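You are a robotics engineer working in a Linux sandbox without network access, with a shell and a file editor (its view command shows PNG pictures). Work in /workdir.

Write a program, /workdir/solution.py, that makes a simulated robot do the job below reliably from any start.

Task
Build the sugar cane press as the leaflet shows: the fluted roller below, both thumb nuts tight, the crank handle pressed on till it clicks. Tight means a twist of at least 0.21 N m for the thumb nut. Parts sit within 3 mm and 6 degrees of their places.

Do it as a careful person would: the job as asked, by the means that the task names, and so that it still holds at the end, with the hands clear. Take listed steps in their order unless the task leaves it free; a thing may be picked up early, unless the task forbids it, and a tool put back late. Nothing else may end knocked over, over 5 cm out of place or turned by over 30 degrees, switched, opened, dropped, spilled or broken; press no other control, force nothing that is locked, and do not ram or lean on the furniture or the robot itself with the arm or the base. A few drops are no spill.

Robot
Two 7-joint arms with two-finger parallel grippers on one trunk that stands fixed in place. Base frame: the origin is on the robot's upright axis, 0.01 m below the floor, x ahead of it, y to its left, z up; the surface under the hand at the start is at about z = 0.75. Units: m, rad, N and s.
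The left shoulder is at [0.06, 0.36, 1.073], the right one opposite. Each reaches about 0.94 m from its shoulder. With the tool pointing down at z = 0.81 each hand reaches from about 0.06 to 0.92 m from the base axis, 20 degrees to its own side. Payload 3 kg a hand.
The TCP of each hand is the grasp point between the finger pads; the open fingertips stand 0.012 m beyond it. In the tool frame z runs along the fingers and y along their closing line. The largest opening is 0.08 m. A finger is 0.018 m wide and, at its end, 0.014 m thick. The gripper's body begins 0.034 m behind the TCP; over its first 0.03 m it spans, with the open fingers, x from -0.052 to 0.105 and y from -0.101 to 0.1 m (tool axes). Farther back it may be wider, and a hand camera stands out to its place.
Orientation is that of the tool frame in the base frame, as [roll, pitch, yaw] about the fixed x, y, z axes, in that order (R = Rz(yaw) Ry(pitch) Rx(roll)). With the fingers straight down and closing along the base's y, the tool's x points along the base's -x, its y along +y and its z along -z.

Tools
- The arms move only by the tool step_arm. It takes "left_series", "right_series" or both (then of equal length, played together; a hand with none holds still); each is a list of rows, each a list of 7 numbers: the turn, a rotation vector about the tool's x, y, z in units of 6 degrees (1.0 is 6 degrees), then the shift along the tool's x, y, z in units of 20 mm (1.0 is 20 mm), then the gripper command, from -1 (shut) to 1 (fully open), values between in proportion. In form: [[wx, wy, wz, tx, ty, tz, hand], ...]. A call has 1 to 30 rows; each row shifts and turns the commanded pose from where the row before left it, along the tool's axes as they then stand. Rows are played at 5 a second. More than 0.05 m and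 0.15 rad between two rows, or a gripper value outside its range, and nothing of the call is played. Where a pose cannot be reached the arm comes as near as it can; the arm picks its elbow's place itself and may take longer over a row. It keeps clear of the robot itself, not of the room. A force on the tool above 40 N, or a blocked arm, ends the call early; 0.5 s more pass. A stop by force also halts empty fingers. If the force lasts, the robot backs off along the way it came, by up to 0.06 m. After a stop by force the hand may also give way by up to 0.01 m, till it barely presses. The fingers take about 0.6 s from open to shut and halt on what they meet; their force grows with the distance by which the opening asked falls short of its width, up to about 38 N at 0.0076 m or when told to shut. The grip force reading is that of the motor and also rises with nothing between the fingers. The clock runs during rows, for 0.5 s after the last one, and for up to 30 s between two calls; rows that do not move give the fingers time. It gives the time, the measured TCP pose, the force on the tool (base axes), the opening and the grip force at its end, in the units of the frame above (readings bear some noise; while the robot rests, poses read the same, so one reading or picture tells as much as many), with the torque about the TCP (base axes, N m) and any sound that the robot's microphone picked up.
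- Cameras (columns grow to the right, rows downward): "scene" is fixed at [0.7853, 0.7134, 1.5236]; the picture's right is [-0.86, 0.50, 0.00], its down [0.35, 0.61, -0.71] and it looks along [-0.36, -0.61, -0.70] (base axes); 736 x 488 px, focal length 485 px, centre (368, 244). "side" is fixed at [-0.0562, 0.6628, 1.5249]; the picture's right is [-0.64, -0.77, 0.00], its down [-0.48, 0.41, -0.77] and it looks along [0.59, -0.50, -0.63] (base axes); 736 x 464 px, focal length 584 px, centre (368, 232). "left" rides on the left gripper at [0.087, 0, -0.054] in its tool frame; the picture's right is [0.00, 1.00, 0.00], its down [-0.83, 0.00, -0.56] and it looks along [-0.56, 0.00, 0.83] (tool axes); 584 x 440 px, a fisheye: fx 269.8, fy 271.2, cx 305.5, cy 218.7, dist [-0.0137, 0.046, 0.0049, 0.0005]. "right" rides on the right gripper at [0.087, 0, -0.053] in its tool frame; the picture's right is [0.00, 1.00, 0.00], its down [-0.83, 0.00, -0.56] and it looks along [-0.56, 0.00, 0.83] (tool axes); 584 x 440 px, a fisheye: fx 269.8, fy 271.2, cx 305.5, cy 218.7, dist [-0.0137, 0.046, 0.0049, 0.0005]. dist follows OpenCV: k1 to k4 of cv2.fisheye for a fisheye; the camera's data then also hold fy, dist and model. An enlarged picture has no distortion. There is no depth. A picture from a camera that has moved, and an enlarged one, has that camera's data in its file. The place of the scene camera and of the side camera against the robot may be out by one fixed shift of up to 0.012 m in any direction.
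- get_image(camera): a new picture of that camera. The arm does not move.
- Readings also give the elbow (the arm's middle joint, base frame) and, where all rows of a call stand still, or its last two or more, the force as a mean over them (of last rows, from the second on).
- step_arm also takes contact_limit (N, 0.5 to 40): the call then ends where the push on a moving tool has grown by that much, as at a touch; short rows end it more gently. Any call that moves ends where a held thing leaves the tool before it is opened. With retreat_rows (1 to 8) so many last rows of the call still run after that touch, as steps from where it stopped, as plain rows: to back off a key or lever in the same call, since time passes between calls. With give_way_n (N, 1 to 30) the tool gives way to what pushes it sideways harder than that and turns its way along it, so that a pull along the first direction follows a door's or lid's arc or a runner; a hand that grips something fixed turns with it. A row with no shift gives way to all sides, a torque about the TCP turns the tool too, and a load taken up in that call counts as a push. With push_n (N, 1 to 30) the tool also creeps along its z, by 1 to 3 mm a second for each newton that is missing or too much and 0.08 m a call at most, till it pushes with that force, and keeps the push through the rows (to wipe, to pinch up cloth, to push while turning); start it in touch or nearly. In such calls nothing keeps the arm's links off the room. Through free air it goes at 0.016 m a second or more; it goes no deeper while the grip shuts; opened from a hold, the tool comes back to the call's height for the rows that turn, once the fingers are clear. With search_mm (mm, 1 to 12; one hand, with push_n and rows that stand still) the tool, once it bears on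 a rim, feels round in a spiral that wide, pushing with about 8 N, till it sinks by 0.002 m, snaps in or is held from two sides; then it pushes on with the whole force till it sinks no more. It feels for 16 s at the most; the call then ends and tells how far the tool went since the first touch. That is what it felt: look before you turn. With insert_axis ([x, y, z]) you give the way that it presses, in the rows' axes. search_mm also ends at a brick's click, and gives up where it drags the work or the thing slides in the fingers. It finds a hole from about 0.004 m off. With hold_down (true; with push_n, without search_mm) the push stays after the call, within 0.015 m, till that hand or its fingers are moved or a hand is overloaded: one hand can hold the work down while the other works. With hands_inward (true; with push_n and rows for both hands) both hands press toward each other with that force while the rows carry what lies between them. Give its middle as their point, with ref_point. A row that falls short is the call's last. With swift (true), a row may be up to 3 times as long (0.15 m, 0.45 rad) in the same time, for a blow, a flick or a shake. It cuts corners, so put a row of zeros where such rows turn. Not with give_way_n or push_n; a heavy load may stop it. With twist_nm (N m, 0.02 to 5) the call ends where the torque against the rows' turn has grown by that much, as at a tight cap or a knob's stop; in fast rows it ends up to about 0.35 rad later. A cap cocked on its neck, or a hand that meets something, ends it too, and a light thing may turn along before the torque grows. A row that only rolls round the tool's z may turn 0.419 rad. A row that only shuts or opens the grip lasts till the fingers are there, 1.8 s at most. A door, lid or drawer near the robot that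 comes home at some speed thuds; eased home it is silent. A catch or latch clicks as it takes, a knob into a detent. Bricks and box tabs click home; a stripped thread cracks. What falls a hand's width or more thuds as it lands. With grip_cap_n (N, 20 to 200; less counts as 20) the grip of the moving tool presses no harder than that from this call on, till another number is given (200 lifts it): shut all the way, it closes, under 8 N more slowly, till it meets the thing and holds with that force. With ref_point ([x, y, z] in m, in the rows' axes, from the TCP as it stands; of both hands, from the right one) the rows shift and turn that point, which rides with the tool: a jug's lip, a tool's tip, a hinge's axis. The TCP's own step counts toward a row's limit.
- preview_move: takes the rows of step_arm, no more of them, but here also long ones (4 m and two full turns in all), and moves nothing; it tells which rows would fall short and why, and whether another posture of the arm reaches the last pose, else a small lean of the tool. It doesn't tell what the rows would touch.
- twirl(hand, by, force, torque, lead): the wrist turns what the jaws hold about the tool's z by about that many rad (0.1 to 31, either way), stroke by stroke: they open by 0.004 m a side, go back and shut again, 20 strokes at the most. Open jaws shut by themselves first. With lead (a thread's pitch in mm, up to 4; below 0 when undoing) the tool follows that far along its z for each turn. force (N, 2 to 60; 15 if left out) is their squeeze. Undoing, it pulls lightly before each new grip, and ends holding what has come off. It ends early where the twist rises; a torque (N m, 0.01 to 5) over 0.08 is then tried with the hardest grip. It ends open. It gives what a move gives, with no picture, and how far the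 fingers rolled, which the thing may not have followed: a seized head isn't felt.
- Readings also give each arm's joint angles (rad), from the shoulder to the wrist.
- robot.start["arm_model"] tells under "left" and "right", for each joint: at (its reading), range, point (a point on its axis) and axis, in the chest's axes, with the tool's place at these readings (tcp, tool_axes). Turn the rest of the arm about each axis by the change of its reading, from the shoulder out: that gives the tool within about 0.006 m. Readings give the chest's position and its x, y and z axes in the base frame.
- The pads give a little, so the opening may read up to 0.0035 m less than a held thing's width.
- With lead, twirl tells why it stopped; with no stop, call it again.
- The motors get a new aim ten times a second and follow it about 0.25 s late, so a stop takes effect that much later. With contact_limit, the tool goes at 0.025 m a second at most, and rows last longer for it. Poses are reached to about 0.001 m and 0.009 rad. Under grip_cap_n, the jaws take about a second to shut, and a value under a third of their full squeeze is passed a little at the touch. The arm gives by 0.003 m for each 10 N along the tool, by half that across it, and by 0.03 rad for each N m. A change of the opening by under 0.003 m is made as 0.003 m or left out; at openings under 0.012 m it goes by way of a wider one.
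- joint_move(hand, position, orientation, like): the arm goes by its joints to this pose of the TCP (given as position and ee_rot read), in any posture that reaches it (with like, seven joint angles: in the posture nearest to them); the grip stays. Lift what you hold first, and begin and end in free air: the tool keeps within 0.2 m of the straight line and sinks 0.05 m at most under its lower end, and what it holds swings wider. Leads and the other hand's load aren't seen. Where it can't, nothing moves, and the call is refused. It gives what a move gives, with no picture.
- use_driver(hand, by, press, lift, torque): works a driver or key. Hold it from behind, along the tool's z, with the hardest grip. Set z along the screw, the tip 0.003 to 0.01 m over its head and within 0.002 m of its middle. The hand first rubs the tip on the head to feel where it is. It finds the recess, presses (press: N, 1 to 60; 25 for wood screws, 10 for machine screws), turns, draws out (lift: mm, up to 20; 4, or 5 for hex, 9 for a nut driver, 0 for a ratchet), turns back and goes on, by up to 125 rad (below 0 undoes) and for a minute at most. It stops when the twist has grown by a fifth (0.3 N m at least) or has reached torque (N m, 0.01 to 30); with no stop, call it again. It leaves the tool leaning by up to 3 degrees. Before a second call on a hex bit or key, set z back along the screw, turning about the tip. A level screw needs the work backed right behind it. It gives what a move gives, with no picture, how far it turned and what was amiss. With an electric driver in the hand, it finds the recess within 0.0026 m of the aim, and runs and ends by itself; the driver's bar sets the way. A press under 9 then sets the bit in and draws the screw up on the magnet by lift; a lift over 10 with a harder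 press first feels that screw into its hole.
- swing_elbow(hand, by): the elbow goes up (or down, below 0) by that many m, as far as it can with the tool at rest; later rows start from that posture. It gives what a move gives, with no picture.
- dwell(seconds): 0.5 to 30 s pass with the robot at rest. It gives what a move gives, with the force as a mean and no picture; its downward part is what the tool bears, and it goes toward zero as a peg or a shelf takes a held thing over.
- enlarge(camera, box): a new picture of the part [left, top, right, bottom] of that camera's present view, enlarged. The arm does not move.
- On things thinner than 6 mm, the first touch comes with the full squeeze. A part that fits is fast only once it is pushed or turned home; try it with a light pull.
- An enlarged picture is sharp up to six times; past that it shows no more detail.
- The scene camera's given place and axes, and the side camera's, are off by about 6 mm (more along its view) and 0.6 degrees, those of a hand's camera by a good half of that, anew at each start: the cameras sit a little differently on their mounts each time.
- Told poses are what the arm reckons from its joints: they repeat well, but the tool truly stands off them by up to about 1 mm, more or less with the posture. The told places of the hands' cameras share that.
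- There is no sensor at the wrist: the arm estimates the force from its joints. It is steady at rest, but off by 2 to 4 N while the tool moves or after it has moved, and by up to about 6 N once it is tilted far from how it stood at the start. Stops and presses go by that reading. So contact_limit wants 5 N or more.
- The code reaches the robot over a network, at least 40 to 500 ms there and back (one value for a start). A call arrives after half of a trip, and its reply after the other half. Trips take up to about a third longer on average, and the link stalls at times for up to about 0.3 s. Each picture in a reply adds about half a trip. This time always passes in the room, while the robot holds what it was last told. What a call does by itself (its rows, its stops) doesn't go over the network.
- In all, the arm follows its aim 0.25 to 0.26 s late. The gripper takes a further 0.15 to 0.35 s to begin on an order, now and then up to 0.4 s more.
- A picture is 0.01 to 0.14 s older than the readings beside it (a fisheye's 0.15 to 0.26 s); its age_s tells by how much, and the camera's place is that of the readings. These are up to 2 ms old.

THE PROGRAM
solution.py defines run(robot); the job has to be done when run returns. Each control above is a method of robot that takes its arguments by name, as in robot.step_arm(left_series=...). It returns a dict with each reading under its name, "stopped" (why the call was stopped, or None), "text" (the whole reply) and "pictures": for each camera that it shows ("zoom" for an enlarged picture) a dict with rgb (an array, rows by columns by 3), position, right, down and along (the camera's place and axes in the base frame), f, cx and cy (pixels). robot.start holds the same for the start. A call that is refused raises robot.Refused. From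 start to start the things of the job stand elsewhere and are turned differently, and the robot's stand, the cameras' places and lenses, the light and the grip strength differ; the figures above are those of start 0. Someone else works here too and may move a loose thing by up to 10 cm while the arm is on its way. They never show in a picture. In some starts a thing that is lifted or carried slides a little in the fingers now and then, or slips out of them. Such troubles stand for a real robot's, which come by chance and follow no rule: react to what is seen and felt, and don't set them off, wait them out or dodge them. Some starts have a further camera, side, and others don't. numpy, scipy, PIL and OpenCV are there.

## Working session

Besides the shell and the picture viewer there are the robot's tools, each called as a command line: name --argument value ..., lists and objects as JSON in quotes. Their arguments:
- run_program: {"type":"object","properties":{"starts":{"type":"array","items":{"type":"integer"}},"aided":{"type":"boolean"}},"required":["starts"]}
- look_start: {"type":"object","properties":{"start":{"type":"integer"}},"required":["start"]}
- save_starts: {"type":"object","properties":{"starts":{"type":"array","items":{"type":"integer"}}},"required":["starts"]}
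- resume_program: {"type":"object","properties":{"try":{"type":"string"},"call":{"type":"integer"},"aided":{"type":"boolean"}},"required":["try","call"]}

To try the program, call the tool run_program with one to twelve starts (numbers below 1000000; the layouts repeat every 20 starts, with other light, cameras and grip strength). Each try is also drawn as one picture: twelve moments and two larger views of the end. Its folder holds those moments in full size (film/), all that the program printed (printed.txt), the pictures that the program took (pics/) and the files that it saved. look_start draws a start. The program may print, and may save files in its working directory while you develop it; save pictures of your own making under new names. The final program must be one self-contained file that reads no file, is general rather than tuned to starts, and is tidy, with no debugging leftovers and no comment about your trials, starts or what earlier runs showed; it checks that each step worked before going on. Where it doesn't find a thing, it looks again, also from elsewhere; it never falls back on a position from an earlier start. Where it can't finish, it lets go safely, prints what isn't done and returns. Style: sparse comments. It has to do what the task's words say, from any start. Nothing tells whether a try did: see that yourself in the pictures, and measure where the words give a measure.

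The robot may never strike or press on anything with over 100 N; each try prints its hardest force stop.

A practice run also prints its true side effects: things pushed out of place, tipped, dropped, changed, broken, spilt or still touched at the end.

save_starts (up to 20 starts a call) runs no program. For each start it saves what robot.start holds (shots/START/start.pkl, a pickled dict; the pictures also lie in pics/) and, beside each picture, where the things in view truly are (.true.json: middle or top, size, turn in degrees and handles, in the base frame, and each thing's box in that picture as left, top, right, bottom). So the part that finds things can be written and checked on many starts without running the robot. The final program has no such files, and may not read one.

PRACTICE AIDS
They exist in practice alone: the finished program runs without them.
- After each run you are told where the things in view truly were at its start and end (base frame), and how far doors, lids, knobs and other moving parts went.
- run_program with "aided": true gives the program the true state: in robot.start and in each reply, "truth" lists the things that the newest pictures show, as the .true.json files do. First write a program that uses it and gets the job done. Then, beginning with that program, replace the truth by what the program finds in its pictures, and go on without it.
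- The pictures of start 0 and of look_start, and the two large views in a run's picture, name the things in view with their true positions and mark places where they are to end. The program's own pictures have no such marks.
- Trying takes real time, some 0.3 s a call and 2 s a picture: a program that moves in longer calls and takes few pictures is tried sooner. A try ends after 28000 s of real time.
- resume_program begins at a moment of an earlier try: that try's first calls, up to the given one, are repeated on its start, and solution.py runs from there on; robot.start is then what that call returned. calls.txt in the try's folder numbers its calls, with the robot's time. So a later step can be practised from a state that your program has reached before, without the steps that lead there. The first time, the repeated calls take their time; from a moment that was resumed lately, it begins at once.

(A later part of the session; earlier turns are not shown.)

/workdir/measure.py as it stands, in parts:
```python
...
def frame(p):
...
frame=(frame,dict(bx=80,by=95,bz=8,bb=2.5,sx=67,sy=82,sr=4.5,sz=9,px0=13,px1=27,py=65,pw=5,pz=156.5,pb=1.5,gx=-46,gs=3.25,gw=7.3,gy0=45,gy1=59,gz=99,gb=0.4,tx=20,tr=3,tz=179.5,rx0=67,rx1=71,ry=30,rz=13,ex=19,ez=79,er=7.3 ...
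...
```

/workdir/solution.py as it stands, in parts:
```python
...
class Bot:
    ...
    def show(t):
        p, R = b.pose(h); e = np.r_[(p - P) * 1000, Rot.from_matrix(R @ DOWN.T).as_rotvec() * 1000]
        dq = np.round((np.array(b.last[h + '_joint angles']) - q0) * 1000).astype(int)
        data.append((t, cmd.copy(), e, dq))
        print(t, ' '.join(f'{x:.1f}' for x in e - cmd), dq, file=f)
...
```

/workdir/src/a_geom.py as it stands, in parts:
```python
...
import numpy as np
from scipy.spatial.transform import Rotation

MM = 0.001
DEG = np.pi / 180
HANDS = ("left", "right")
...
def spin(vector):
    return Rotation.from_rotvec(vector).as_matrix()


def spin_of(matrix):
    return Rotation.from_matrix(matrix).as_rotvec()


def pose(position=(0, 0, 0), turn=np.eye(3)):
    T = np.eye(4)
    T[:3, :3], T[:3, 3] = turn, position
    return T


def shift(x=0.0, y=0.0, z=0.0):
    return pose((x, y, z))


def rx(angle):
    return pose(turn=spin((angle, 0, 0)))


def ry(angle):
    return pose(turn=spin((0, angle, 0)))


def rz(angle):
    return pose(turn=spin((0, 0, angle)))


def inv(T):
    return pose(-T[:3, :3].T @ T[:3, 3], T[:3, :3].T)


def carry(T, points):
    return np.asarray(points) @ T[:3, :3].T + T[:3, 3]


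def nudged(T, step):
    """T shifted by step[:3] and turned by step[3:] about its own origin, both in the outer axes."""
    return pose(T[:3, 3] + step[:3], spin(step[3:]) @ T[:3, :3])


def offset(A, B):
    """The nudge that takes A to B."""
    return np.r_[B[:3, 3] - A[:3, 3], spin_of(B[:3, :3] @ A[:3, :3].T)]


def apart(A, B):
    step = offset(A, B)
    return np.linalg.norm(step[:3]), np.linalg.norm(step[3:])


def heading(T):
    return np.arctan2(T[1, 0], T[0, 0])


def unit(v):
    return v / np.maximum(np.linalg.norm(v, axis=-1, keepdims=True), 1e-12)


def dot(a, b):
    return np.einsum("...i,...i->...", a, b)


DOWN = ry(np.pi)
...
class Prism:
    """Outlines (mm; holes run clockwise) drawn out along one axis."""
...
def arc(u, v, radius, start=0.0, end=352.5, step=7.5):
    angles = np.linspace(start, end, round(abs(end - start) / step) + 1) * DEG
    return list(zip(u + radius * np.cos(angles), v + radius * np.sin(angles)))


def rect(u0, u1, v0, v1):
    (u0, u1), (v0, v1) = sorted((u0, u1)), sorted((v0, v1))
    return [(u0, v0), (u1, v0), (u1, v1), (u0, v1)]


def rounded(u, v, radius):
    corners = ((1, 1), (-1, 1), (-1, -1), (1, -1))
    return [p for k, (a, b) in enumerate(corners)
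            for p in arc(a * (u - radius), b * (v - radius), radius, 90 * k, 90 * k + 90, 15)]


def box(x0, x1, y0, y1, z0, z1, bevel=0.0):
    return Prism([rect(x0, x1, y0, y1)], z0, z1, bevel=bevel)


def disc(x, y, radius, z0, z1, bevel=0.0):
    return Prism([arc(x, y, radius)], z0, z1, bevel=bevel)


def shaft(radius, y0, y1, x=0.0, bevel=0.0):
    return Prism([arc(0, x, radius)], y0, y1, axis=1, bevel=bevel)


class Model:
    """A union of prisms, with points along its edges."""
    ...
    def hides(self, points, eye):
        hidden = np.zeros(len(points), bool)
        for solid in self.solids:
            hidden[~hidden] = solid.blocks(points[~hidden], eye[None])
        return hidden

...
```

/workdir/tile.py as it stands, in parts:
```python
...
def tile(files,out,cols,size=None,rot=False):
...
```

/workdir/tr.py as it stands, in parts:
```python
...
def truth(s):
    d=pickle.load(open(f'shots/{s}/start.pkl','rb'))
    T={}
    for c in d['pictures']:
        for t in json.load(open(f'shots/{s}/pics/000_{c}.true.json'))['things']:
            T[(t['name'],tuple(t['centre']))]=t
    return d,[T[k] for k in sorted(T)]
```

View /workdir/pics/a.png

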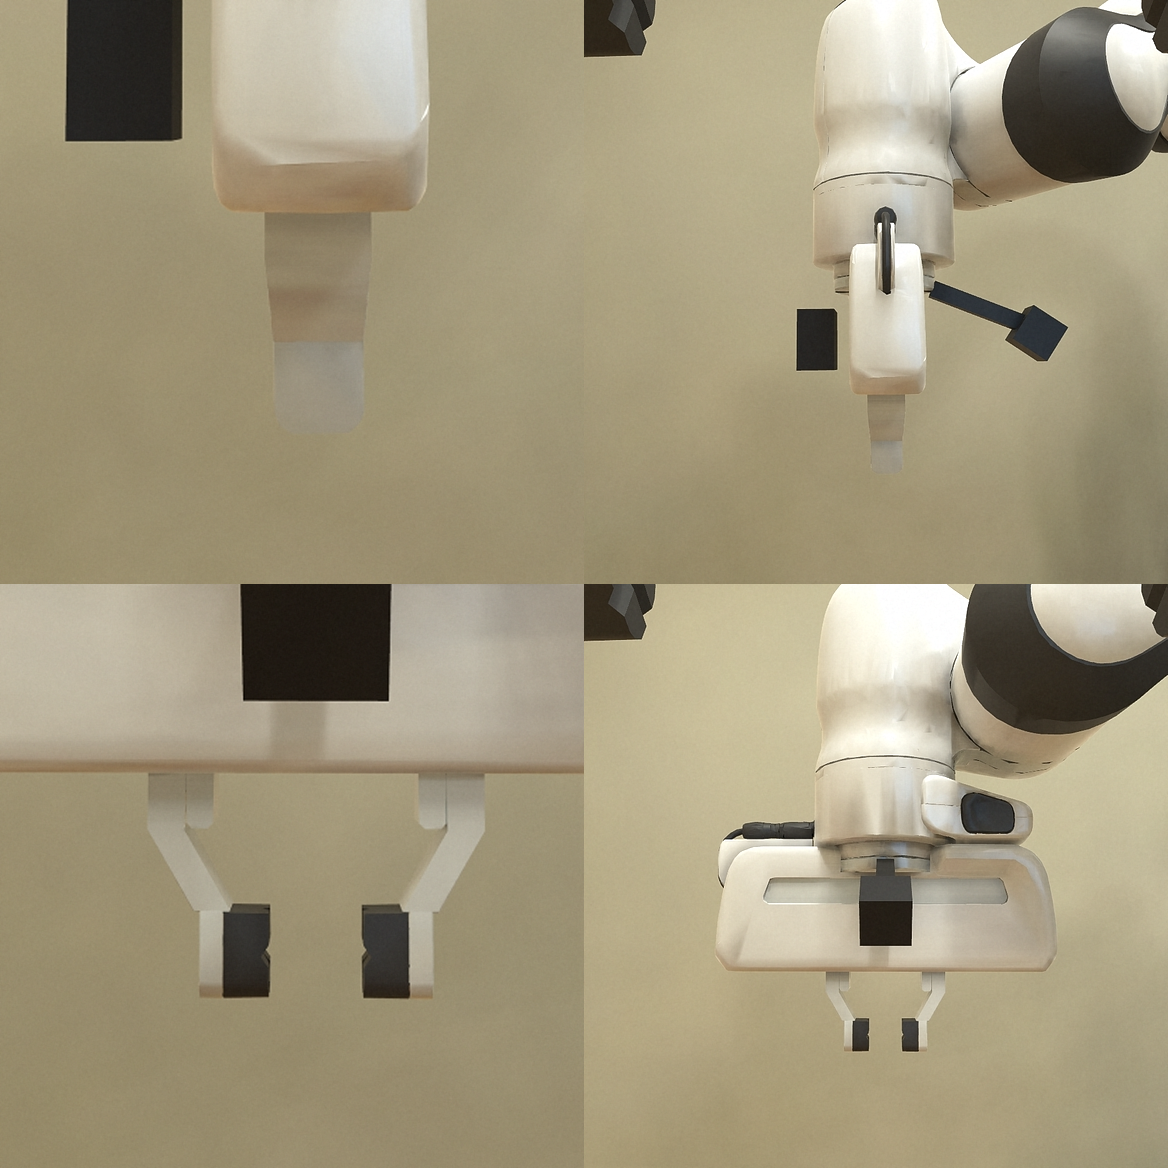

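```bash
cd /workdir; cat > src/b_parts.py <<'E'
# ---------------------------------------------------------------- the kit (mm)
# Press axes: x from the feed plate to the back, y from the crank along the rollers, z up from the table.

SIGNS = list(itertools.product((1, -1), repeat=2))


def frame_solids():
    solids = [box(-79.9, 79.9, -94.9, 94.9, 0, 8, 3)]
    for a, b in SIGNS:
        solids += [disc(67 * a, 82 * b, 4.5, 8, 9.5), box(13.15 * a, 26.9 * a, 60.03 * b, 69.97 * b, 8, 157.3, 1.1),
                   box(-46 + 3.25 * a, -46 + 7.3 * a, 45.1 * b, 58.95 * b, 8, 99.8)]
    saddle = [(8, -19), (79.9, -19)] + arc(79.9, 0, 7.35, 270, 90, 15) + [(79.9, 19), (8, 19)]
    for a in (1, -1):
        solids += [disc(20 * a, 65 * a, 3, 157.3, 180, 1), box(66.7 * a, 71.3 * a, -30, 30, 8, 13.5, 0.5),
                   Prism([saddle], 54 * a, 76 * a, axis=1),
                   box(-49.25, -42.75, 54 * a, 58.95 * a, 8, 96.1), box(-49.25, -42.75, 45.1 * a, 54 * a, 8, 56)]
    return solids


def block_solids(height, saddle):
    top = arc(0, height, 7.37, 360, 180, 15) if saddle else []
    core = [(-12.55, 0)] + arc(0, 0, 7.37, 180, 0, 15) + [(12.55, 0), (12.55, height)] + top + [(-12.55, height)]
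    cheeks = [box(12.55 * a, 19 * a, 5.7 * b, 11 * b, 0, height, 0.87) for a, b in SIGNS]
    return [Prism([[(z, x) for x, z in core[::-1]]], -11, 11, axis=1)] + cheeks


def roller_solids(radius, reach):
    return [shaft(radius, -39.4, 39.4, bevel=0.5), shaft(11, -52, 52, bevel=1), shaft(6.9, -reach, 76, bevel=0.5)]


FRAME = Model(frame_solids())
ROLLER_REST = Model([box(-75, 75, -35, 35, 0, 7)] + [box(43 * a + 16 * b, 43 * a + 22 * b, -35, 35, 7, 13) for a, b in SIGNS])
PLATE_REST = Model([box(-25, 25, -45, 45, 0, 6, 0.5)] + [box(3 * a, 12 * a, -45, 45, 6, 24, 1) for a in (1, -1)])
LEAFLET = Model([Prism([[(0, -96), (265, 53), (0, 96)]], -210, 210, axis=1)], 6.1)

HALF_TURN = [np.eye(4), rz(np.pi)]
ROLLS = [ry(a * DEG) for a in range(0, 360, 15)]


def flipped(symmetries, height):
    return symmetries + [S @ shift(z=height * MM) @ rx(np.pi) for S in symmetries]


class Kind:
    """A sort of part: its shape, symmetries, seats in the press and the ways it can lie on the table."""

    def __init__(self, name, solids, spacing, symmetries, seats, faces, tone=None):
        self.name, self.model, self.symmetries, self.tone = name, Model(solids, spacing), symmetries, tone
        self.seats = [pose(np.array(seat) * MM) for seat in seats]
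        self.faces = [(shift(z=height * MM) @ turn, period * DEG) for turn, height, period in faces]


UPRIGHT, ON_SIDE, ON_END, UPTURNED = np.eye(4), rx(np.pi / 2), ry(np.pi / 2), rx(np.pi)

PAN = Kind("juice pan",
           [Prism([rounded(64.9, 40.9, 7.5), rounded(63.6, 39.6, 6.2)[::-1]], 0, 27.5),
            Prism([rounded(63.6, 39.6, 6.2)], 0, 1.5)],
           2.03, HALF_TURN, [(0, 0, 8)], [(UPRIGHT, 0, 180)])
FLUTED = Kind("fluted roller", roller_solids(23.7, 96) + [shaft(4.8, -111, -96, bevel=1)],
              1.53, [np.eye(4)], [(0, 0, 79.6)], [(UPRIGHT, 31.2, 360), (UPRIGHT, 23.7, 360)])
SMOOTH = Kind("smooth roller", roller_solids(24, 76),
              1.53, HALF_TURN, [(0, 0, 132.6)], [(UPRIGHT, 31.2, 180), (UPRIGHT, 23.7, 180)])
TALL = Kind("tall block", block_solids(53, True), 1.03, flipped(HALF_TURN, 53), [(0, 65, 80), (0, -65, 80)],
            [(UPRIGHT, 0, 180), (ON_SIDE, 11, 180), (ON_END, 19, 180)], "pale")
SHORT = Kind("short block", block_solids(23.6, False), 1.03, HALF_TURN, [(0, 65, 133), (0, -65, 133)],
             [(UPRIGHT, 0, 180), (ON_SIDE, 11, 360), (ON_END, 19, 360), (UPTURNED, 23.6, 180)], "brass")
BRIDGE = Kind("top bridge",
              [Prism([rect(-28, 28, -80, 80), arc(20, 65, 3.85)[::-1], arc(-20, -65, 3.85)[::-1]], 0, 8),
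               box(-7, 7, -29.8, 29.8, 8, 26, 2.5)],
              1.53, HALF_TURN, [(0, 0, 157.3)], [(UPRIGHT, 0, 180)], "red")
NUT = Kind("thumb nut", [disc(0, 0, 13.9, 6.5, 20.2, 2), disc(0, 0, 8.9, 0, 6.5)],
           1.03, [rz(a * DEG) for a in range(0, 360, 30)], [(20, 65, 165.3), (-20, -65, 165.3)],
           [(UPRIGHT, 0, 1), (UPTURNED, 20.2, 1), (ON_SIDE, 13.9, 360)], "black")
PLATE = Kind("feed plate",
             [Prism([rect(-52, 52, 0, 100), arc(20, 50.2, 14)[::-1], arc(-20, 50.2, 14)[::-1]], -2.5, 2.5, axis=0)],
             2.03, flipped(HALF_TURN, 100), [(-46, 0, 56)], [(UPRIGHT, 6, 180), (ON_END, 2.5, 180)])
CRANK = Kind("crank handle",
             [shaft(12, -26, 0, bevel=1), box(0, 58, -26, -20, -8, 8, 0.8), shaft(12, -70, -26, x=50, bevel=4)],
             1.03, ROLLS, [(0, -96, 79.6)], [(UPRIGHT, 12, 360), (UPTURNED, 12, 360)])
ORDER = [PAN, FLUTED, TALL, SMOOTH, SHORT, BRIDGE, NUT, PLATE, CRANK]


class Thing:
    def __init__(self, model, T, kind=None, score=0.0):
        self.model, self.T, self.kind, self.score = model, T, kind, score

    @property
    def middle(self):
        return carry(self.T, self.model.middle)

    def points(self, every=1):
        return carry(self.T, self.model.point[::every])

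    def distance(self, points, reach):
        return self.model.distance(carry(inv(self.T), points), reach)


# ---------------------------------------------------------------- the gripper (mm, tool axes)

def finger_solids(width, grown=0.0):
    g, y = grown, width / MM / 2
    loop = [(y, 12 + g), (y, -6.5 - g), (y + 9 - g, -7.5 - g), (y + 11 - g, -34), (y + 25.5 + g, -34),
            (y + 25.5 + g, -22), (y + 14.5 + g, -6), (y + 14.5 + g, 12 + g)]
    return [Prism([outline], -9.3 - g, 9.3 + g, axis=0) for outline in (loop, [(-u, v) for u, v in loop[::-1]])]


def lattice(x0, x1, y0, y1, z0, z1, step):
    """Points over the faces of a box."""
    axes = [np.linspace(a, b, int(np.ceil((b - a) / step)) + 1) for a, b in ((x0, x1), (y0, y1), (z0, z1))]
    points = np.stack(np.meshgrid(*axes), -1).reshape(-1, 3)
    return points[((points == points.min(0)) | (points == points.max(0))).any(1)] * MM


HAND_BODY = np.vstack([
    lattice(-20, 20, -101, 101, -46, -34, 5), lattice(-24, 24, -101, 101, -70, -58, 12),
    lattice(-30, 30, -101, 101, -125, -85, 14), lattice(-52, -28, -22, 22, -79, -45, 6),
    carry(shift(0.088, 0, -0.0655) @ ry(-34.4 * DEG), lattice(-12.5, 12.5, -11.5, 11.5, -12.5, 12.5, 5)),
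    carry(shift(0.052, 0, -0.080) @ ry(-24 * DEG), lattice(-28, 28, -5, 5, -5, 5, 5)),
    [(x * MM, y * MM, -z * MM) for z in range(105, 260, 12) for x, y in arc(0, 0, 45, end=345, step=15)],
    carry(rz(45 * DEG), lattice(40, 90, -28, 28, -140, -105, 12))])


def finger_points(width):
    pad = np.vstack([lattice(-9, 9, 0, 14.5, -6.5, 12, 4), lattice(-10, 10, 14, 20, -15, -14, 4),
                     lattice(-10.5, 10.5, 12, 25.5, -34, -22, 5)]) + [0, width / 2, 0]
    return np.vstack([pad, pad * [1, -1, 1]])


def hand_screen(T, width):
    """The parts of the hand that hide things from its camera."""
    return Thing(Model(finger_solids(width, 1.5) + [box(-22, 22, -101, 101, -90, -32)], 50), T)


E
cat > src/c_vision.py <<'E'
# ---------------------------------------------------------------- seeing

def edge_field(lab, blur):
    """Per pixel, the direction of the colour edge as (cos, sin) of twice its angle, scaled by its clarity."""
    gx, gy = cv2.Scharr(lab, -1, 1, 0) / 32, cv2.Scharr(lab, -1, 0, 1) / 32
    xx, yy, xy = (cv2.GaussianBlur(dot(a, b), (0, 0), blur) for a, b in ((gx, gx), (gy, gy), (gx, gy)))
    return np.dstack([xx - yy, 2 * xy]) / (xx + yy + 1.6 ** 2)[..., None]


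def sample(image, pixels, how=cv2.INTER_LINEAR):
    pixels = pixels.astype(np.float32)
    return cv2.remap(image, pixels[..., 0], pixels[..., 1], how)


def grid(**axes):
    """All nudges over the given (half range, step) of x, y, z, rx, ry, rz."""
    spans = [axes.get(name, (0, 1)) for name in ("x", "y", "z", "rx", "ry", "rz")]
    values = [np.arange(-round(half / step), round(half / step) + 1) * step for half, step in spans]
    return np.stack(np.meshgrid(*values), -1).reshape(-1, 6).astype(float)


def in_axes(turn):
    return np.kron(np.eye(2), turn)


class View:
    """An undistorted picture; mount is the camera's offset from its told place, shared by all its views."""

    def __init__(self, picture, mount, screen=None):
        u, _, v = np.linalg.svd(np.c_[picture["right"], picture["down"], picture["along"]])
        self.told, self.mount, self.screen = pose(picture["position"], u @ v), mount, screen
        self.f, self.centre = picture["f"], np.array([picture["cx"], picture["cy"]]) - 0.5
        lab = cv2.cvtColor(np.asarray(picture["rgb"], np.float32) / 255, cv2.COLOR_RGB2Lab)
        self.lab = cv2.GaussianBlur(lab, (0, 0), 0.7)
        self.size = np.array(lab.shape[1::-1])
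        self.fields = {}

    @property
    def T(self):
        return self.told @ pose(self.mount[:3], spin(self.mount[3:]))

    def project(self, points):
        local = carry(inv(self.T), points)
        return local[..., :2] / np.maximum(local[..., 2:], 1e-3) * self.f + self.centre

    def shows(self, points, border=3):
        pixels = self.project(points)
        return ((pixels > border) & (pixels < self.size - 1 - border)).all(-1)

    def pixel_size(self, point):
        return max(carry(inv(self.T), point)[2], 0.03) / self.f

    def field(self, level):
        if level not in self.fields:
            lab = self.lab
            for _ in range(level):
                lab = cv2.pyrDown(lab)
            self.fields[level] = edge_field(lab / np.float32(1.25 ** level), 0.7)
        return self.fields[level]

    def nearest_edges(self, pixels, normals, reach):
        """Signed distance along each normal to the likeliest edge, and that edge's clarity."""
        steps = np.arange(-np.ceil(reach) - 1, np.ceil(reach) + 1.01, 0.5)
        line = pixels[:, None] + steps[:, None] * normals[:, None]
        beside = (normals[:, ::-1] * [1.5, -1.5])[:, None]
        colours = sum(sample(self.lab, line + k * beside, cv2.INTER_CUBIC) for k in (-1, 0, 1)) / 3
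        slope, steps = np.linalg.norm(colours[:, 2:] - colours[:, :-2], axis=2), steps[2:-2]
        before, here, after = slope[:, :-2], slope[:, 1:-1], slope[:, 2:]
        merit = ((here > before) & (here >= after)) * here ** 0.7 * np.exp(-0.5 * (steps / (0.6 * reach)) ** 2)
        best = np.arange(len(pixels)), merit.argmax(1)
        a, b, c = before[best], here[best], after[best]
        distance = steps[best[1]] + 0.5 * np.clip(0.5 * (a - c) / (a - 2 * b + c - 1e-9), -1, 1)
        return distance, np.clip((b - 0.8) / 2.2, 0, 1) * (merit[best] > 0)


class Outline:
    """The edge points of a model that one view can show."""

    def __init__(self, model, T, view, screens=(), most=700):
        self.view, eye = view, view.T[:3, 3]
        index, points, rim = model.outline(carry(inv(T), eye))
        keep = view.shows(carry(T, points))
        for screen in [*screens, *filter(None, [view.screen])]:
            to_screen = inv(screen.T)
            keep[keep] = ~screen.model.hides(carry(to_screen @ T, points[keep]), carry(to_screen, eye))
        sight = unit(carry(inv(T), eye) - points)
        length = np.linalg.norm(np.cross(model.tangent[index], sight), axis=1)
        self.share = keep.mean()
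        keep = np.flatnonzero(keep & (length > 0.15))
        keep = keep[::len(keep) // most + 1]
        self.points, self.tangents = points[keep], model.tangent[index[keep]]
        self.weights = np.where(rim[keep], 1, 0.4) * length[keep]
        self.pixel = view.pixel_size(carry(T, self.points.mean(0) if len(keep) else model.middle))

    def placed(self, T):
        points = carry(T, self.points)
        pixels = self.view.project(points)
        along = unit(self.view.project(carry(T, self.points + 1e-4 * self.tangents)) - pixels)
        return points, pixels, along[:, ::-1] * [-1, 1]


def outlines(model, T, views, screens=(), most=700):
    found = [Outline(model, T, view, screens, most) for view in views]
    return [outline for outline in found if len(outline.points) >= 15]


def sweep(model, T, views, steps, grain, screens=(), pivot=None):
    """The best of many trial nudges of T about the pivot; grain is how far apart they lie."""
    pivot = carry(T, model.middle) if pivot is None else pivot
    turns, total = spin(steps[:, 3:]), np.zeros(len(steps))
    for outline in outlines(model, T, views, screens, 250):
        points, _, n = outline.placed(T)
        level = int(np.clip(np.round(np.log2(grain / outline.pixel / 2)), 0, 4))
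        pixels = outline.view.project((points - pivot) @ turns.transpose(0, 2, 1) + pivot + steps[:, None, :3])
        wanted = np.c_[n[:, 0] ** 2 - n[:, 1] ** 2, 2 * n[:, 0] * n[:, 1]]
        total += dot(sample(outline.view.field(level), pixels / 2 ** level), wanted) @ outline.weights
    best = np.argmax(total - 1e-6 * np.abs(steps).sum(1))
    return pose(pivot + steps[best, :3], turns[best]) @ pose(-pivot) @ T


def fit(model, T, views, spread, reach, screens=(), axes=np.eye(3), expected=None):
    """Pulls the model onto the edges within reach. Gives its pose, the share of edges met and their information."""
    expected = T if expected is None else expected
    prior = in_axes(axes) @ np.diag(1 / np.square(spread)) @ in_axes(axes).T
    for k, scale in enumerate((1, 0.8, 0.6, 0.45, 0.3, 0.2, 0, 0)):
        if k in (0, 3):
            seen = outlines(model, T, views, screens)
        information, pull, met, count = np.zeros((6, 6)), np.zeros(6), 0.0, 1e-9
        for outline in seen:
            view = outline.view
            window = max(2.5, max(reach * scale, 0.6 * MM) / outline.pixel)
            points, pixels, normals = outline.placed(T)
            miss, clarity = view.nearest_edges(pixels, normals, window)
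            slope = np.stack([dot(view.project(points + 1e-6 * e) - pixels, normals) for e in np.eye(3)], 1) / 1e-6
            rows = np.c_[slope, np.cross(points - T[:3, 3], slope)]
            weight = outline.weights * clarity / (1 + (2.5 * miss / window) ** 2) ** 2 / (0.5 * window) ** 2
            information += rows.T @ (rows * weight[:, None])
            pull += rows.T @ (weight * miss)
            if scale == 0:
                field = sample(view.field(0), (pixels + miss[:, None] * normals)[None])[0]
                wanted = np.c_[normals[:, 0] ** 2 - normals[:, 1] ** 2, 2 * normals[:, 0] * normals[:, 1]]
                met += outline.weights @ (clarity * (np.abs(miss) < 0.6 * window) * (dot(unit(field), wanted) > 0.75))
                count += outline.weights.sum()
        T = nudged(T, np.linalg.solve(information + prior, pull + prior @ offset(T, expected)))
    return T, met / count, information


ON_TABLE = np.array([0.02, 0.02, 0.0004, 0.002, 0.002, 0.3])
LOOSE = np.array([0.01, 0.01, 0.01, 0.02, 0.02, 0.1])


class Chart:
    """Edges of several views, drawn on level planes over the table, for finding shapes anywhere on it."""
    CELL, BINS = 1.5 * MM, 12

    def __init__(self, views, table):
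        self.table, self.sheets, self.layers = table, [], {}
        fine = self.CELL / 2
        for view in views:
            eye = view.T[:3, 3]
            rays = np.c_[(np.array(SIGNS).clip(0) * view.size - view.centre) / view.f, np.ones(4)] @ view.T[:3, :3].T
            corners = eye[:2] + np.clip(rays[:, :2] / np.maximum(-rays[:, 2:], 0.05), -1.1, 1.1) * (eye[2] - table)
            origin = corners.min(0)
            x, y = np.meshgrid(*(np.arange(a, b + 4 * fine, fine) for a, b in zip(origin, corners.max(0))))
            points = np.dstack([x, y, np.full_like(x, table)])
            valid = view.shows(points[::2, ::2], 5)
            if view.screen:
                to_screen = inv(view.screen.T)
                valid[valid] = ~view.screen.model.hides(carry(to_screen, points[::2, ::2][valid]), carry(to_screen, eye))
            field = cv2.pyrDown(edge_field(sample(view.lab, view.project(points)), 1.0))
            slant = np.hypot(x - eye[0], y - eye[1])[::2, ::2] / (eye[2] - table)
            weight = (valid / (0.15 + slant ** 2)).astype(np.float32)
            self.sheets.append((np.dstack([field * weight[..., None], weight]), origin, eye))
        self.origin = np.min([origin for _, origin, _ in self.sheets], 0)
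        far = np.max([origin + np.array(sheet.shape[1::-1]) * self.CELL for sheet, origin, _ in self.sheets], 0)
        self.size = tuple(int(n) for n in (far - self.origin) / self.CELL)

    def layer(self, level):
        """For each edge direction, how well it is met at level * 4 mm over the table."""
        if level not in self.layers:
            total = 0
            for sheet, origin, eye in self.sheets:
                scale = 1 - level * 4 * MM / (eye[2] - self.table)
                corner = (eye[:2] + (origin - eye[:2]) * scale - self.origin) / self.CELL
                total = total + cv2.warpAffine(sheet, np.c_[np.eye(2) * scale, corner], self.size)
            field = total[..., :2] / (total[..., 2:] + 1e-3)
            angles = np.arange(self.BINS, dtype=np.float32) * np.float32(2 * np.pi / self.BINS)
            self.layers[level] = [np.maximum(100 * (field[..., 0] * np.cos(a) + field[..., 1] * np.sin(a)), -40)
                                  .astype(np.int8) for a in angles]
        return self.layers[level]

    def candidates(self, model, face, period, count):
        """The likeliest poses of a model that lies on the given face."""
        face = shift(*-carry(face, model.middle)[:2]) @ face
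        index, points, rim = model.outline(carry(inv(face), [0.002, 0.003, 5.0]))
        points, tangents = carry(face, points), model.tangent[index] @ face[:3, :3].T
        keep = np.flatnonzero(rim & (np.abs(tangents[:, 2]) < 0.9))
        angles = np.arctan2(tangents[keep, 1], tangents[keep, 0]) + np.pi / 2
        rarity = np.cumsum((np.cos(2 * (angles[:, None] - angles)) > 0.5).sum(1) ** -0.6)
        chosen = np.searchsorted(rarity, (np.arange(64) + 0.5) / 64 * rarity[-1])
        points, angles = points[keep[chosen]], angles[chosen]
        radius = np.hypot(*points[:, :2].T).max()
        pad, (width, height) = int(radius / self.CELL) + 2, self.size
        yaws = np.linspace(0, period, int(np.ceil(period / min(9 * DEG, 2.6 * self.CELL / radius))), endpoint=False)
        best, turn = np.full((height, width), -9999, np.int16), np.zeros((height, width), np.int16)
        layers = [self.layer(round(z / (4 * MM))) for z in points[:, 2]]
        for k, yaw in enumerate(yaws):
            total = np.zeros((height + 2 * pad, width + 2 * pad), np.int16)
            cells = pad - np.round(carry(rz(yaw), points)[:, :2] / self.CELL).astype(int)
            bins = np.round((angles + yaw) * self.BINS / np.pi).astype(int) % self.BINS
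            for (u, v), b, layer in zip(cells, bins, layers):
                total[v:v + height, u:u + width] += layer[b]
            total = total[pad:-pad, pad:-pad]
            np.copyto(turn, k, where=total > best)
            np.maximum(best, total, out=best)
        found = []
        for _ in range(count):
            v, u = np.unravel_index(best.argmax(), best.shape)
            found.append(shift(*(self.origin + np.array([u, v]) * self.CELL), self.table) @ rz(yaws[turn[v, u]]) @ face)
            cv2.circle(best, (int(u), int(v)), 10, -9999, -1)
        return found


def best_views(model, T, views, count=3):
    points = carry(T, model.point[::9])
    merit = [view.shows(points).mean() - np.linalg.norm(view.T[:3, 3] - T[:3, 3]) for view in views]
    ranked = [views[k] for k in np.argsort(merit)[::-1][:count]]
    return [view for view in ranked if view.shows(points).mean() > 0.7]


def find_frame(views, table):
    """The press frame in any of the views, or None; the table's height need only be roughly known."""
    found = []
    for view in views:
        for T in Chart([view], table).candidates(FRAME, UPRIGHT, np.pi, 3):
            for S in HALF_TURN:
                sight = unit(T[:3, 3] - view.T[:3, 3])
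                steps = grid(x=(0.008, 0.002), y=(0.008, 0.002), z=(0.03, 0.01), rz=(3 * DEG, 1.5 * DEG))
                steps[:, :2] += steps[:, 2:3] * sight[:2] / sight[2]
                trial, score, _ = fit(FRAME, sweep(FRAME, T @ S, [view], steps, 0.003), [view], LOOSE, 0.004)
                found.append(Thing(FRAME, trial, score=score * view.shows(carry(trial, FRAME.point[::9])).mean()))
    best = max(found, key=lambda thing: thing.score)
    return best if best.score > 0.4 else None


def calibrate(frame, views, mount):
    """Sets the camera's mount from views of the frame. Gives the frame's pose, or None if they don't agree."""
    sightings = []
    for view in views:
        steps = grid(x=(0.02, 0.002), y=(0.02, 0.002), z=(0.016, 0.008)) @ in_axes(view.T[:3, :3]).T
        T, score, information = fit(FRAME, sweep(FRAME, frame, [view], steps, 0.003), [view], LOOSE, 0.004)
        T, score, information = fit(FRAME, T, [view], LOOSE, 0.002)
        if score > 0.35:
            doubt = np.linalg.inv(information) * 4 + np.diag(np.square([3e-4] * 3 + [1e-3] * 3))
            sightings.append((view.told, inv(view.T) @ T, np.linalg.cholesky(np.linalg.inv(doubt)).T))
    if len(sightings) < 3:
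        return None

    def misfit(x):
        camera = pose(x[:3], spin(x[3:6]))
        errors = [weight @ offset(nudged(frame, x[6:]), told @ camera @ seen) for told, seen, weight in sightings]
        return np.concatenate(errors + [x[:3] / 0.005, x[3:6] / 0.008])

    solution = least_squares(misfit, np.zeros(12), loss="soft_l1", f_scale=2.0, x_scale=MM)
    if np.median(np.abs(solution.fun)) > 2:
        return None
    mount[:] = solution.x[:6]
    return nudged(frame, solution.x[6:])


E
sed -i 's/^from scipy.spatial.transform import Rotation/from scipy.optimize import least_squares\nfrom scipy.spatial.transform import Rotation/' src/a_geom.py
cat > src/d_arm.py <<'E'
# ---------------------------------------------------------------- an arm

class Setback(Exception):
    """A step that didn't work and may be tried again."""


class Arm:
    def __init__(self, robot, name, state):
        self.robot, self.name, self.state = robot, name, state
        self.sign = 1 if name == "right" else -1
        self.opening = 0.08
        self.mount = np.zeros(6)
        self.lens = robot.start["pictures"][name]
        axes = np.c_[self.lens["right"], self.lens["down"], self.lens["along"]]
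        self.camera = inv(self.T) @ pose(self.lens["position"], axes)
        model = robot.start["arm_model"][name]
        chest = pose(robot.start["chest position"], np.array(robot.start["chest axes"]).T)
        self.rest, self.limits = np.array(model["at"]), np.array(model["range"]).T
        self.pivots, self.axes = carry(chest, model["point"]), unit(np.array(model["axis"]) @ chest[:3, :3].T)
        self.rest_tool = chest @ pose(model["tcp"], np.array(model["tool_axes"]).T)

    def read(self, key):
        return np.array(self.state[f"{self.name}_{key}"], float)

    @property
    def T(self):
        return pose(self.read("position"), Rotation.from_euler("xyz", self.read("ee_rot")).as_matrix())

    @property
    def width(self):
        return float(self.read("width"))

    @property
    def force(self):
        return self.read("mean force" if f"{self.name}_mean force" in self.state else "wrist_force")

    def call(self, control, **arguments):
        try:
            reply = getattr(self.robot, control)(**arguments)
        except self.robot.Refused as refusal:
            raise Setback(f"{control} was refused: {refusal}") from None
        if f"{self.name}_position" in reply:
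            self.state.clear()
            self.state.update(reply)
        return reply

    def azimuth(self, point):
        return np.arctan2(point[1] - self.pivots[0, 1], point[0] - self.pivots[0, 0])

    def split(self, T):
        """A tool pose as place, lean from straight down, and yaw counted within the wrist's range."""
        axis = np.cross([0, 0, -1], T[:3, 2])
        lean = unit(axis) * np.arctan2(np.linalg.norm(axis), -T[2, 2])
        middle = self.azimuth(T[:3, 3]) - self.sign * self.limits[:, 6].mean()
        yaw = heading(spin(-lean) @ T[:3, :3] @ DOWN[:3, :3])
        return np.r_[T[:3, 3], lean, middle + (yaw - middle + np.pi) % (2 * np.pi) - np.pi]

    @staticmethod
    def join(x):
        return pose(x[:3], spin(x[3:6])) @ rz(x[6]) @ DOWN

    def chain(self, angles):
        turn, place = np.tile(np.eye(3), (len(angles), 1, 1)), np.zeros((len(angles), 3))
        pivots, axes = [], []
        for pivot, axis, change in zip(self.pivots, self.axes, (angles - self.rest).T):
            pivots.append(turn @ pivot + place)
            axes.append(turn @ axis)
            turn = turn @ spin(change[:, None] * axis)
            place = pivots[-1] - turn @ pivot
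        return np.stack(pivots, 1), np.stack(axes, 1), turn @ self.rest_tool[:3, 3] + place, turn @ self.rest_tool[:3, :3]

    def postures(self, poses):
        """For each tool pose: joint angles, their strain (infinite out of reach) and points along the forearm."""
        poses = np.array(poses)
        angles = np.tile([0, 0.3, 0, 1.9, 0, 1.0, 0], (len(poses), 1))
        angles[:, 0] = [self.sign * self.azimuth(T[:3, 3]) for T in poses]
        angles[:, 6] = angles[:, 0] - [self.sign * self.split(T)[6] for T in poses]
        low, high = self.limits[0] + [0.1, 0.1, 0.1, 0.5, 0.1, 0.1, 0.1], self.limits[1] - 0.06
        ease = np.array([1, 1, 0.3, 1, 1, 1, 1])
        for _ in range(40):
            pivots, axes, tcp, turn = self.chain(angles)
            error = np.c_[poses[:, :3, 3] - tcp, 0.3 * spin_of(poses[:, :3, :3] @ turn.transpose(0, 2, 1))]
            J = np.concatenate([np.cross(axes, tcp[:, None] - pivots), 0.3 * axes], 2) * ease[:, None]
            step = (J @ np.linalg.solve(J.transpose(0, 2, 1) @ J + 2e-4 * np.eye(6), error[..., None]))[..., 0] * ease
            angles = np.clip(angles + step / np.maximum(1, np.abs(step).max(1, keepdims=True) / 0.3), low, high)
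        room = np.minimum(angles - low, high - angles)
        strain = (np.maximum(0, 1 - room / 0.3) ** 2).sum(1) + 3 * np.maximum(0, 0.5 - angles[:, 5])
        strain[np.linalg.norm(error, axis=1) > 0.002] = np.inf
        forearm = pivots[:, 4:5] + np.linspace(0, 0.8, 9)[:, None] * (pivots[:, 3:4] - pivots[:, 4:5])
        return angles, strain, forearm

    def course(self, goals, stride, turn, start=None, eased=True):
        """Poses, one to a row, along straight legs through the goals."""
        corners = np.array([self.split(T) for T in [self.T if start is None else start, *goals]])
        poses = []
        for a, b in zip(corners, corners[1:]):
            leg = b - a
            length = max(np.linalg.norm(leg[:3]) / stride, (np.linalg.norm(leg[3:6]) + abs(leg[6])) / turn, 1e-6)
            pace = np.ones(int(np.ceil(length)))
            if eased and stride * length > 0.012:
                pace = np.r_[0.35, pace, 0.35]
            poses += [self.join(a + t * leg) for t in np.cumsum(pace) / pace.sum()]
        return poses

    def rows(self, poses):
        steps = [inv(A) @ B for A, B in zip([self.T, *poses], poses)]
        hand = float(np.clip(self.opening / 0.04 - 1, -1, 1))
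        return [[*map(float, spin_of(S[:3, :3]) / (6 * DEG)), *map(float, S[:3, 3] / 0.02), hand] for S in steps]

    def reaches(self, goals):
        rows = self.rows(self.course(goals, 0.3, 1.3, eased=False))
        try:
            return "fall short" not in self.call("preview_move", **{self.name + "_series": rows[:30]})["text"]
        except Setback:
            return False

    def play(self, poses, pause=0, **options):
        rows = self.rows(poses + poses[-1:] * pause)
        for k in range(0, len(rows), 30):
            reply = self.call("step_arm", **{self.name + "_series": rows[k:k + 30]}, **options)
            if reply["stopped"]:
                break
        return reply

    def move(self, *goals, stride=0.04):
        stopped = self.play(self.course(goals, stride, 0.14), pause=1)["stopped"]
        distance, angle = apart(self.T, goals[-1])
        if stopped or distance > 0.008 or angle > 0.04:
            raise Setback(f"the {self.name} hand didn't arrive ({stopped or 'out of reach'})")

    def feel(self, way, limit=6.0, stride=0.004):
        """Shifts the tool slowly. Tells whether a touch stopped it."""
        start, count = self.T, int(np.ceil(np.linalg.norm(way) / stride + 1e-6))
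        poses = [pose(np.multiply(way, (k + 1) / count)) @ start for k in range(count)]
        return bool(self.play(poses, contact_limit=limit)["stopped"])

    def grip(self, opening):
        self.opening = opening
        self.play([self.T], pause=2)

    def settle(self, goal, marks, tolerance, axis=(0, 0, 1)):
        """Brings the marks (tool axes) to where the goal has them, across the axis; a wiggle frees stuck joints."""
        for k in range(24):
            miss = carry(goal, marks) - carry(self.T, marks)
            along = miss @ axis
            across = np.linalg.norm(miss - np.outer(along, axis), axis=1).max()
            if across < tolerance * (1 + k / 16) and np.abs(along).max() < MM:
                return
            step = offset(self.T, goal) / min(k + 1, 3)
            wiggle = np.r_[3 * MM * (np.array(axis) + np.cross(axis, [np.cos(2.4 * k), np.sin(2.4 * k), np.sin(2.4 * k)])),
                           0, 0, 0.02 * (-1) ** k]
            if self.play([nudged(self.T, step + t * wiggle) for t in (1, 0.6, 0.25, 0)])["stopped"]:
                raise Setback("the hand was stopped while lining up")

    def aim(self, target, distance, yaw, slant, off_axis=15 * DEG):
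        """The tool pose whose camera sees the target from this distance and slant, clear of the fingers."""
        pitch = np.arctan2(-self.camera[0, 2], self.camera[2, 2]) - slant - off_axis
        turn = (rz(yaw) @ ry(pitch) @ DOWN)[:3, :3]
        eye = target - distance * carry(rz(yaw), [np.sin(slant), 0, -np.cos(slant)])
        return pose(eye - turn @ self.camera[:3, 3], turn)

    def view(self, points=None, margin=0.0):
        """An enlarged picture that takes in the points, or else all that lies clear of the fingers."""
        low, high = np.array([-0.62, -0.95]), np.array([0.62, 0.29])
        if points is not None:
            local = carry(inv(self.T @ self.camera @ pose(self.mount[:3], spin(self.mount[3:]))), points)
            depth = np.maximum(local[:, 2:], 0.03)
            low = np.clip(((local[:, :2] - margin) / depth).min(0), -1.0, 0.7)
            high = np.clip(((local[:, :2] + margin) / depth).max(0), low + 0.1, 1.0)
            spare = np.maximum(0.36 - (high - low), 0) / 2
            low, high = low - spare, high + spare
        corners = np.array([low, [high[0], low[1]], [low[0], high[1]], high])
        radius = np.linalg.norm(corners, axis=1, keepdims=True)
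        if self.lens.get("model") == "fisheye":
            angle = np.arctan(radius)
            radius = angle * (1 + sum(k * angle ** (2 * n + 2) for n, k in enumerate(self.lens["dist"])))
        u, v = (unit(corners) * radius * self.lens["f"] + [self.lens["cx"], self.lens["cy"]]).T
        height, width = self.lens["rgb"].shape[:2]
        edges = np.clip([max(u[0], u[2]), max(v[0], v[1]), min(u[1], u[3]), min(v[2], v[3])], 0, [width, height] * 2)
        picture = self.call("enlarge", camera=self.name, box=[int(round(e)) for e in edges])["pictures"]["zoom"]
        return View(picture, self.mount, hand_screen(self.T, self.width))


E
cat > src/x_collect.py <<'E'
import pickle, time
def run(robot):
    state = dict(robot.start); arms = {h: Arm(robot, h, state) for h in HANDS}
    log = open('log.txt', 'w'); P = []; truth = {}
    enl = robot.enlarge
    def see(arm, tag, *a):
        old = arm.call
        def call(control, **k):
            r = old(control, **k); P.append(dict(tag=tag, hand=arm.name, T=arm.T, width=arm.width, pic=r['pictures']['zoom']))
            for t in r.get('truth', []): truth[(t['name'], tuple(t['centre']))] = t
            return r
        arm.call = call; v = arm.view(*a); del arm.call
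        return v
    try:
        table = 0.745; views = []
        def over(arm, x, y):
            X = np.array([x, y, table])
            C = [(abs(dy) * 0.3 + abs(s) * 3, arm.aim(X, 0.46, arm.azimuth(X) + dy, s * 1.0)) for dy in (0, -arm.azimuth(X)) for s in np.array([0, 8, 16, 24, 32, -8, -16, -24]) * DEG]
            st = arm.postures([c[1] for c in C])[1]
            for k in np.argsort(st + [c[0] for c in C])[:4]:
                if np.isfinite(st[k]):
                    ok = arm.reaches([C[k][1]]); print('over', arm.name, x, y, k, st[k], ok, file=log)
                    if ok:
                        arm.move(C[k][1]); views.append(see(arm, 'survey')); return
        def park(arm, y):
            arm.move(shift(0.38, y, 1.22) @ DOWN)
        L, R = arms['left'], arms['right']
        park(L, 0.5)
        t0 = time.time()
        for x, y in [(0.55, -0.1), (0.72, -0.2), (0.5, -0.3), (0.55, 0.1)]:
            over(R, x, y)
            F = find_frame(views[-1:], table)
            print('frame', F and (F.T[:3, 3], heading(F.T) / DEG, F.score), time.time() - t0, file=log)
            if F: break
        F = F.T
        for arm in (R, L):
            X = carry(F, [0, 0, 0.075]); cv = []
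            C = [(dy, s) for dy in range(-90, 91, 15) for s in (5, 15, 25, 35, 45)]
            Ts = [arm.aim(X, 0.36, arm.azimuth(X) + dy * DEG, s * DEG) for dy, s in C]
            st = arm.postures(Ts)[1]
            for w in [(0, 5), (-60, 35), (0, 45), (60, 35)]:
                for k in np.argsort(st + np.linalg.norm(np.array(C) - w, axis=1) / 20)[:4]:
                    ok = arm.reaches([Ts[k]]); print('cal', arm.name, C[k], st[k], ok, file=log)
                    if ok:
                        arm.move(Ts[k]); cv.append(see(arm, 'cal', carry(F, FRAME.point[::20]), 0.015))
                        print('  q', arm.read('joint angles'), arm.postures([Ts[k]])[0].round(2), file=log); break
            F = calibrate(F, cv, arm.mount); table = F[2, 3]
            print('calibrated', arm.name, F[:3, 3] * 1000, spin_of(F[:3, :3]) / DEG, arm.mount * 1000, time.time() - t0, file=log)
            for x, y in ([(-0.12, -0.04), (0.12, -0.06), (0.1, -0.3), (-0.12, -0.3)] if arm is R else [(-0.12, 0.18), (0.12, 0.18), (0.12, 0.42), (-0.12, 0.42)]):
                over(arm, *carry(F, [x, y, 0])[:2])
            if arm is R: park(R, min(-0.36, F[1, 3] - 0.36))
    except Exception as e:
        import traceback; traceback.print_exc(file=log); print('EXC', e)
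    log.close(); pickle.dump((P, list(truth.values())), open('data.pkl', 'wb'))
E
cat src/a_geom.py src/b_parts.py src/c_vision.py src/d_arm.py > core.py; cat core.py src/x_collect.py > solution.py
cat > t1.py <<'E'
import time;t0=time.time()
from core import *
import pickle
np.set_printoptions(precision=3,suppress=True,linewidth=170)
print('import',time.time()-t0,[len(k.model.point) for k in ORDER],len(FRAME.point),len(HAND_BODY))
S=pickle.load(open('runs/004_start0/shots.pkl','rb'))
for h in 'lr':
    m=np.zeros(6);V=[View(p,m) for p in S if p['name'].startswith('frame_'+h)]
    t0=time.time();F=find_frame(V[:1],0.74);print(F.T[:3,3],heading(F.T)/DEG,F.score,time.time()-t0)
    T=calibrate(F.T,V[:4],m);print(T[:3,3]*1000,spin_of(T[:3,:3])/DEG,m*1000,time.time()-t0)
class R: start=pickle.load(open('shots/0/start.pkl','rb'))
for h in HANDS:
    a=Arm(R,h,dict(R.start));t0=time.time();print(a.postures([a.T])[:2],a.read('joint angles'),time.time()-t0,a.split(a.T))
E
python3 t1.py
```

```text
import 1.3428232669830322 [1004, 6264, 808, 5136, 522, 796, 1152, 600, 3724] 4166 2296
[ 0.517 -0.001  0.75 ] 4.581514638201566 0.9237579127367093 0.694659948348999
[514.24    5.818 749.361] [-0.044 -0.169  4.496] [ 3.715 -2.775 -0.258  0.222  6.418  4.109] 1.157012939453125
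[0.515 0.009 0.744] 4.439359933073799 0.89419861085149 0.6035256385803223
[514.521   5.893 750.436] [-0.011 -0.136  4.451] [-1.76  -0.667 -6.305 -4.732 -2.991 -1.073] 1.0377380847930908
(array([[ 0.031, -0.394,  0.   ,  2.221, -0.   ,  1.315,  0.032]]), array([0.])) [ 0.077 -0.394 -0.038  2.22  -0.016  1.316  0.045] 0.009336471557617188 [0.495 0.346 1.172 0.    0.    0.    0.   ]
(array([[ 0.366,  0.04 ,  0.   ,  1.76 , -0.001,  1.341,  0.366]]), array([0.])) [ 0.288  0.038  0.08   1.763 -0.003  1.34   0.368] 0.012038946151733398 [ 0.598 -0.154  1.171 -0.001  0.     0.    -0.001]
```

run_program --starts '[0,16,3]' --aided true

```text
start 0: the program ran to its end; ended at 60 s after 53 calls; force stops 0; side effects: none; picture: runs/008_start0/film.png
truly, at the start (base frame, m): juice pan middle [0.348, 0.279, 0.764], turned 4.0 degrees; fluted roller middle [0.557, -0.274, 0.781], turned -180.0 degrees; smooth roller middle [0.639, -0.247, 0.781], turned -177.0 degrees; tall block middle [0.331, 0.085, 0.776], turned -156.0 degrees; short block middle [0.356, 0.153, 0.761], turned 25.0 degrees; tall block middle [0.438, 0.405, 0.776], turned 157.0 degrees; short block middle [0.528, 0.49, 0.761], turned 61.0 degrees; top bridge middle [0.559, 0.25, 0.763], turned 171.0 degrees; feed plate middle [0.539, 0.38, 0.806], turned -105.0 degrees; thumb nut middle [0.428, -0.368, 0.76], turned -51.0 degrees; thumb nut middle [0.545, -0.143, 0.76], turned -168.0 degrees; crank handle middle [0.415, -0.225, 0.762], turned 25.0 degrees; cane press leaflet middle [0.826, -0.058, 0.882], turned -84.0 degrees; plate rest middle [0.539, 0.38, 0.762], turned -105.0 degrees; roller rest middle [0.597, -0.252, 0.756], turned -84.0 degrees
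truly, at the end (base frame, m): juice pan middle [0.348, 0.279, 0.764], turned 4.0 degrees; fluted roller middle [0.557, -0.274, 0.781], turned -180.0 degrees; smooth roller middle [0.639, -0.247, 0.781], turned -177.0 degrees; tall block middle [0.331, 0.085, 0.776], turned -156.0 degrees; short block middle [0.356, 0.153, 0.761], turned 25.0 degrees; tall block middle [0.438, 0.405, 0.776], turned 157.0 degrees; short block middle [0.528, 0.49, 0.761], turned 61.0 degrees; top bridge middle [0.559, 0.25, 0.763], turned 171.0 degrees; feed plate middle [0.539, 0.38, 0.806], turned -105.0 degrees; thumb nut middle [0.428, -0.368, 0.76], turned -51.0 degrees; thumb nut middle [0.545, -0.143, 0.76], turned -168.0 degrees; crank handle middle [0.415, -0.225, 0.762], turned 25.0 degrees; plate rest middle [0.539, 0.38, 0.762], turned -105.0 degrees

start 16: the program ran to its end; ended at 68 s after 53 calls; force stops 0; side effects: none; picture: runs/008_start16/film.png
truly, at the start (base frame, m): juice pan middle [0.631, 0.268, 0.75], turned -23.0 degrees; fluted roller middle [0.789, -0.462, 0.768], turned -171.0 degrees; smooth roller middle [0.866, -0.424, 0.768], turned -168.0 degrees; tall block middle [0.546, -0.054, 0.762], turned 15.0 degrees; short block middle [0.575, 0.129, 0.748], turned -25.0 degrees; tall block middle [0.867, -0.124, 0.762], turned 85.0 degrees; short block middle [0.581, -0.292, 0.748], turned -73.0 degrees; top bridge middle [0.851, 0.038, 0.749], turned -22.0 degrees; feed plate middle [0.683, 0.117, 0.792], turned -77.0 degrees; thumb nut middle [0.549, -0.172, 0.746], turned 45.0 degrees; thumb nut middle [0.515, -0.392, 0.746], turned 106.0 degrees; crank handle middle [0.601, -0.415, 0.748], turned -19.0 degrees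; plate rest middle [0.683, 0.117, 0.748], turned -77.0 degrees
truly, at the end (base frame, m): juice pan middle [0.631, 0.268, 0.75], turned -23.0 degrees; fluted roller middle [0.789, -0.462, 0.768], turned -171.0 degrees; smooth roller middle [0.866, -0.424, 0.768], turned -168.0 degrees; tall block middle [0.546, -0.054, 0.762], turned 15.0 degrees; short block middle [0.575, 0.129, 0.748], turned -25.0 degrees; tall block middle [0.867, -0.124, 0.762], turned 85.0 degrees; short block middle [0.581, -0.292, 0.748], turned -73.0 degrees; top bridge middle [0.851, 0.038, 0.749], turned -22.0 degrees; feed plate middle [0.683, 0.117, 0.792], turned -77.0 degrees; thumb nut middle [0.549, -0.172, 0.746], turned 45.0 degrees; thumb nut middle [0.515, -0.392, 0.746], turned 106.0 degrees; crank handle middle [0.601, -0.415, 0.748], turned -19.0 degrees; plate rest middle [0.683, 0.117, 0.748], turned -77.0 degrees

start 3: the program ran to its end; ended at 63 s after 53 calls; force stops 0; side effects: none; picture: runs/008_start3/film.png
truly, at the start (base frame, m): juice pan middle [0.476, 0.138, 0.758], turned 35.0 degrees; fluted roller middle [0.55, -0.503, 0.775], turned 171.0 degrees; smooth roller middle [0.635, -0.49, 0.775], turned 174.0 degrees; tall block middle [0.686, -0.157, 0.77], turned 22.0 degrees; short block middle [0.702, -0.078, 0.755], turned -66.0 degrees; tall block middle [0.538, -0.067, 0.77], turned -168.0 degrees; short block middle [0.476, -0.074, 0.755], turned 49.0 degrees; top bridge middle [0.636, 0.015, 0.757], turned -4.0 degrees; feed plate middle [0.635, 0.182, 0.8], turned -108.0 degrees; thumb nut middle [0.406, -0.086, 0.754], turned -43.0 degrees; thumb nut middle [0.389, -0.362, 0.754], turned 80.0 degrees;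 crank handle middle [0.434, -0.615, 0.756], turned -41.0 degrees; cane press leaflet middle [0.811, -0.384, 0.876], turned -95.0 degrees; plate rest middle [0.635, 0.182, 0.756], turned -108.0 degrees; roller rest middle [0.593, -0.488, 0.75], turned -93.0 degrees
truly, at the end (base frame, m): juice pan middle [0.476, 0.138, 0.758], turned 35.0 degrees; fluted roller middle [0.55, -0.503, 0.775], turned 171.0 degrees; smooth roller middle [0.635, -0.49, 0.775], turned 174.0 degrees; tall block middle [0.686, -0.157, 0.77], turned 22.0 degrees; short block middle [0.702, -0.078, 0.755], turned -66.0 degrees; tall block middle [0.538, -0.067, 0.77], turned -168.0 degrees; short block middle [0.476, -0.074, 0.755], turned 49.0 degrees; top bridge middle [0.636, 0.015, 0.757], turned -4.0 degrees; feed plate middle [0.635, 0.182, 0.8], turned -108.0 degrees; thumb nut middle [0.406, -0.086, 0.754], turned -43.0 degrees; thumb nut middle [0.389, -0.362, 0.754], turned 80.0 degrees; crank handle middle [0.434, -0.615, 0.756], turned -41.0 degrees; plate rest middle [0.635, 0.182, 0.756], turned -108.0 degrees
```

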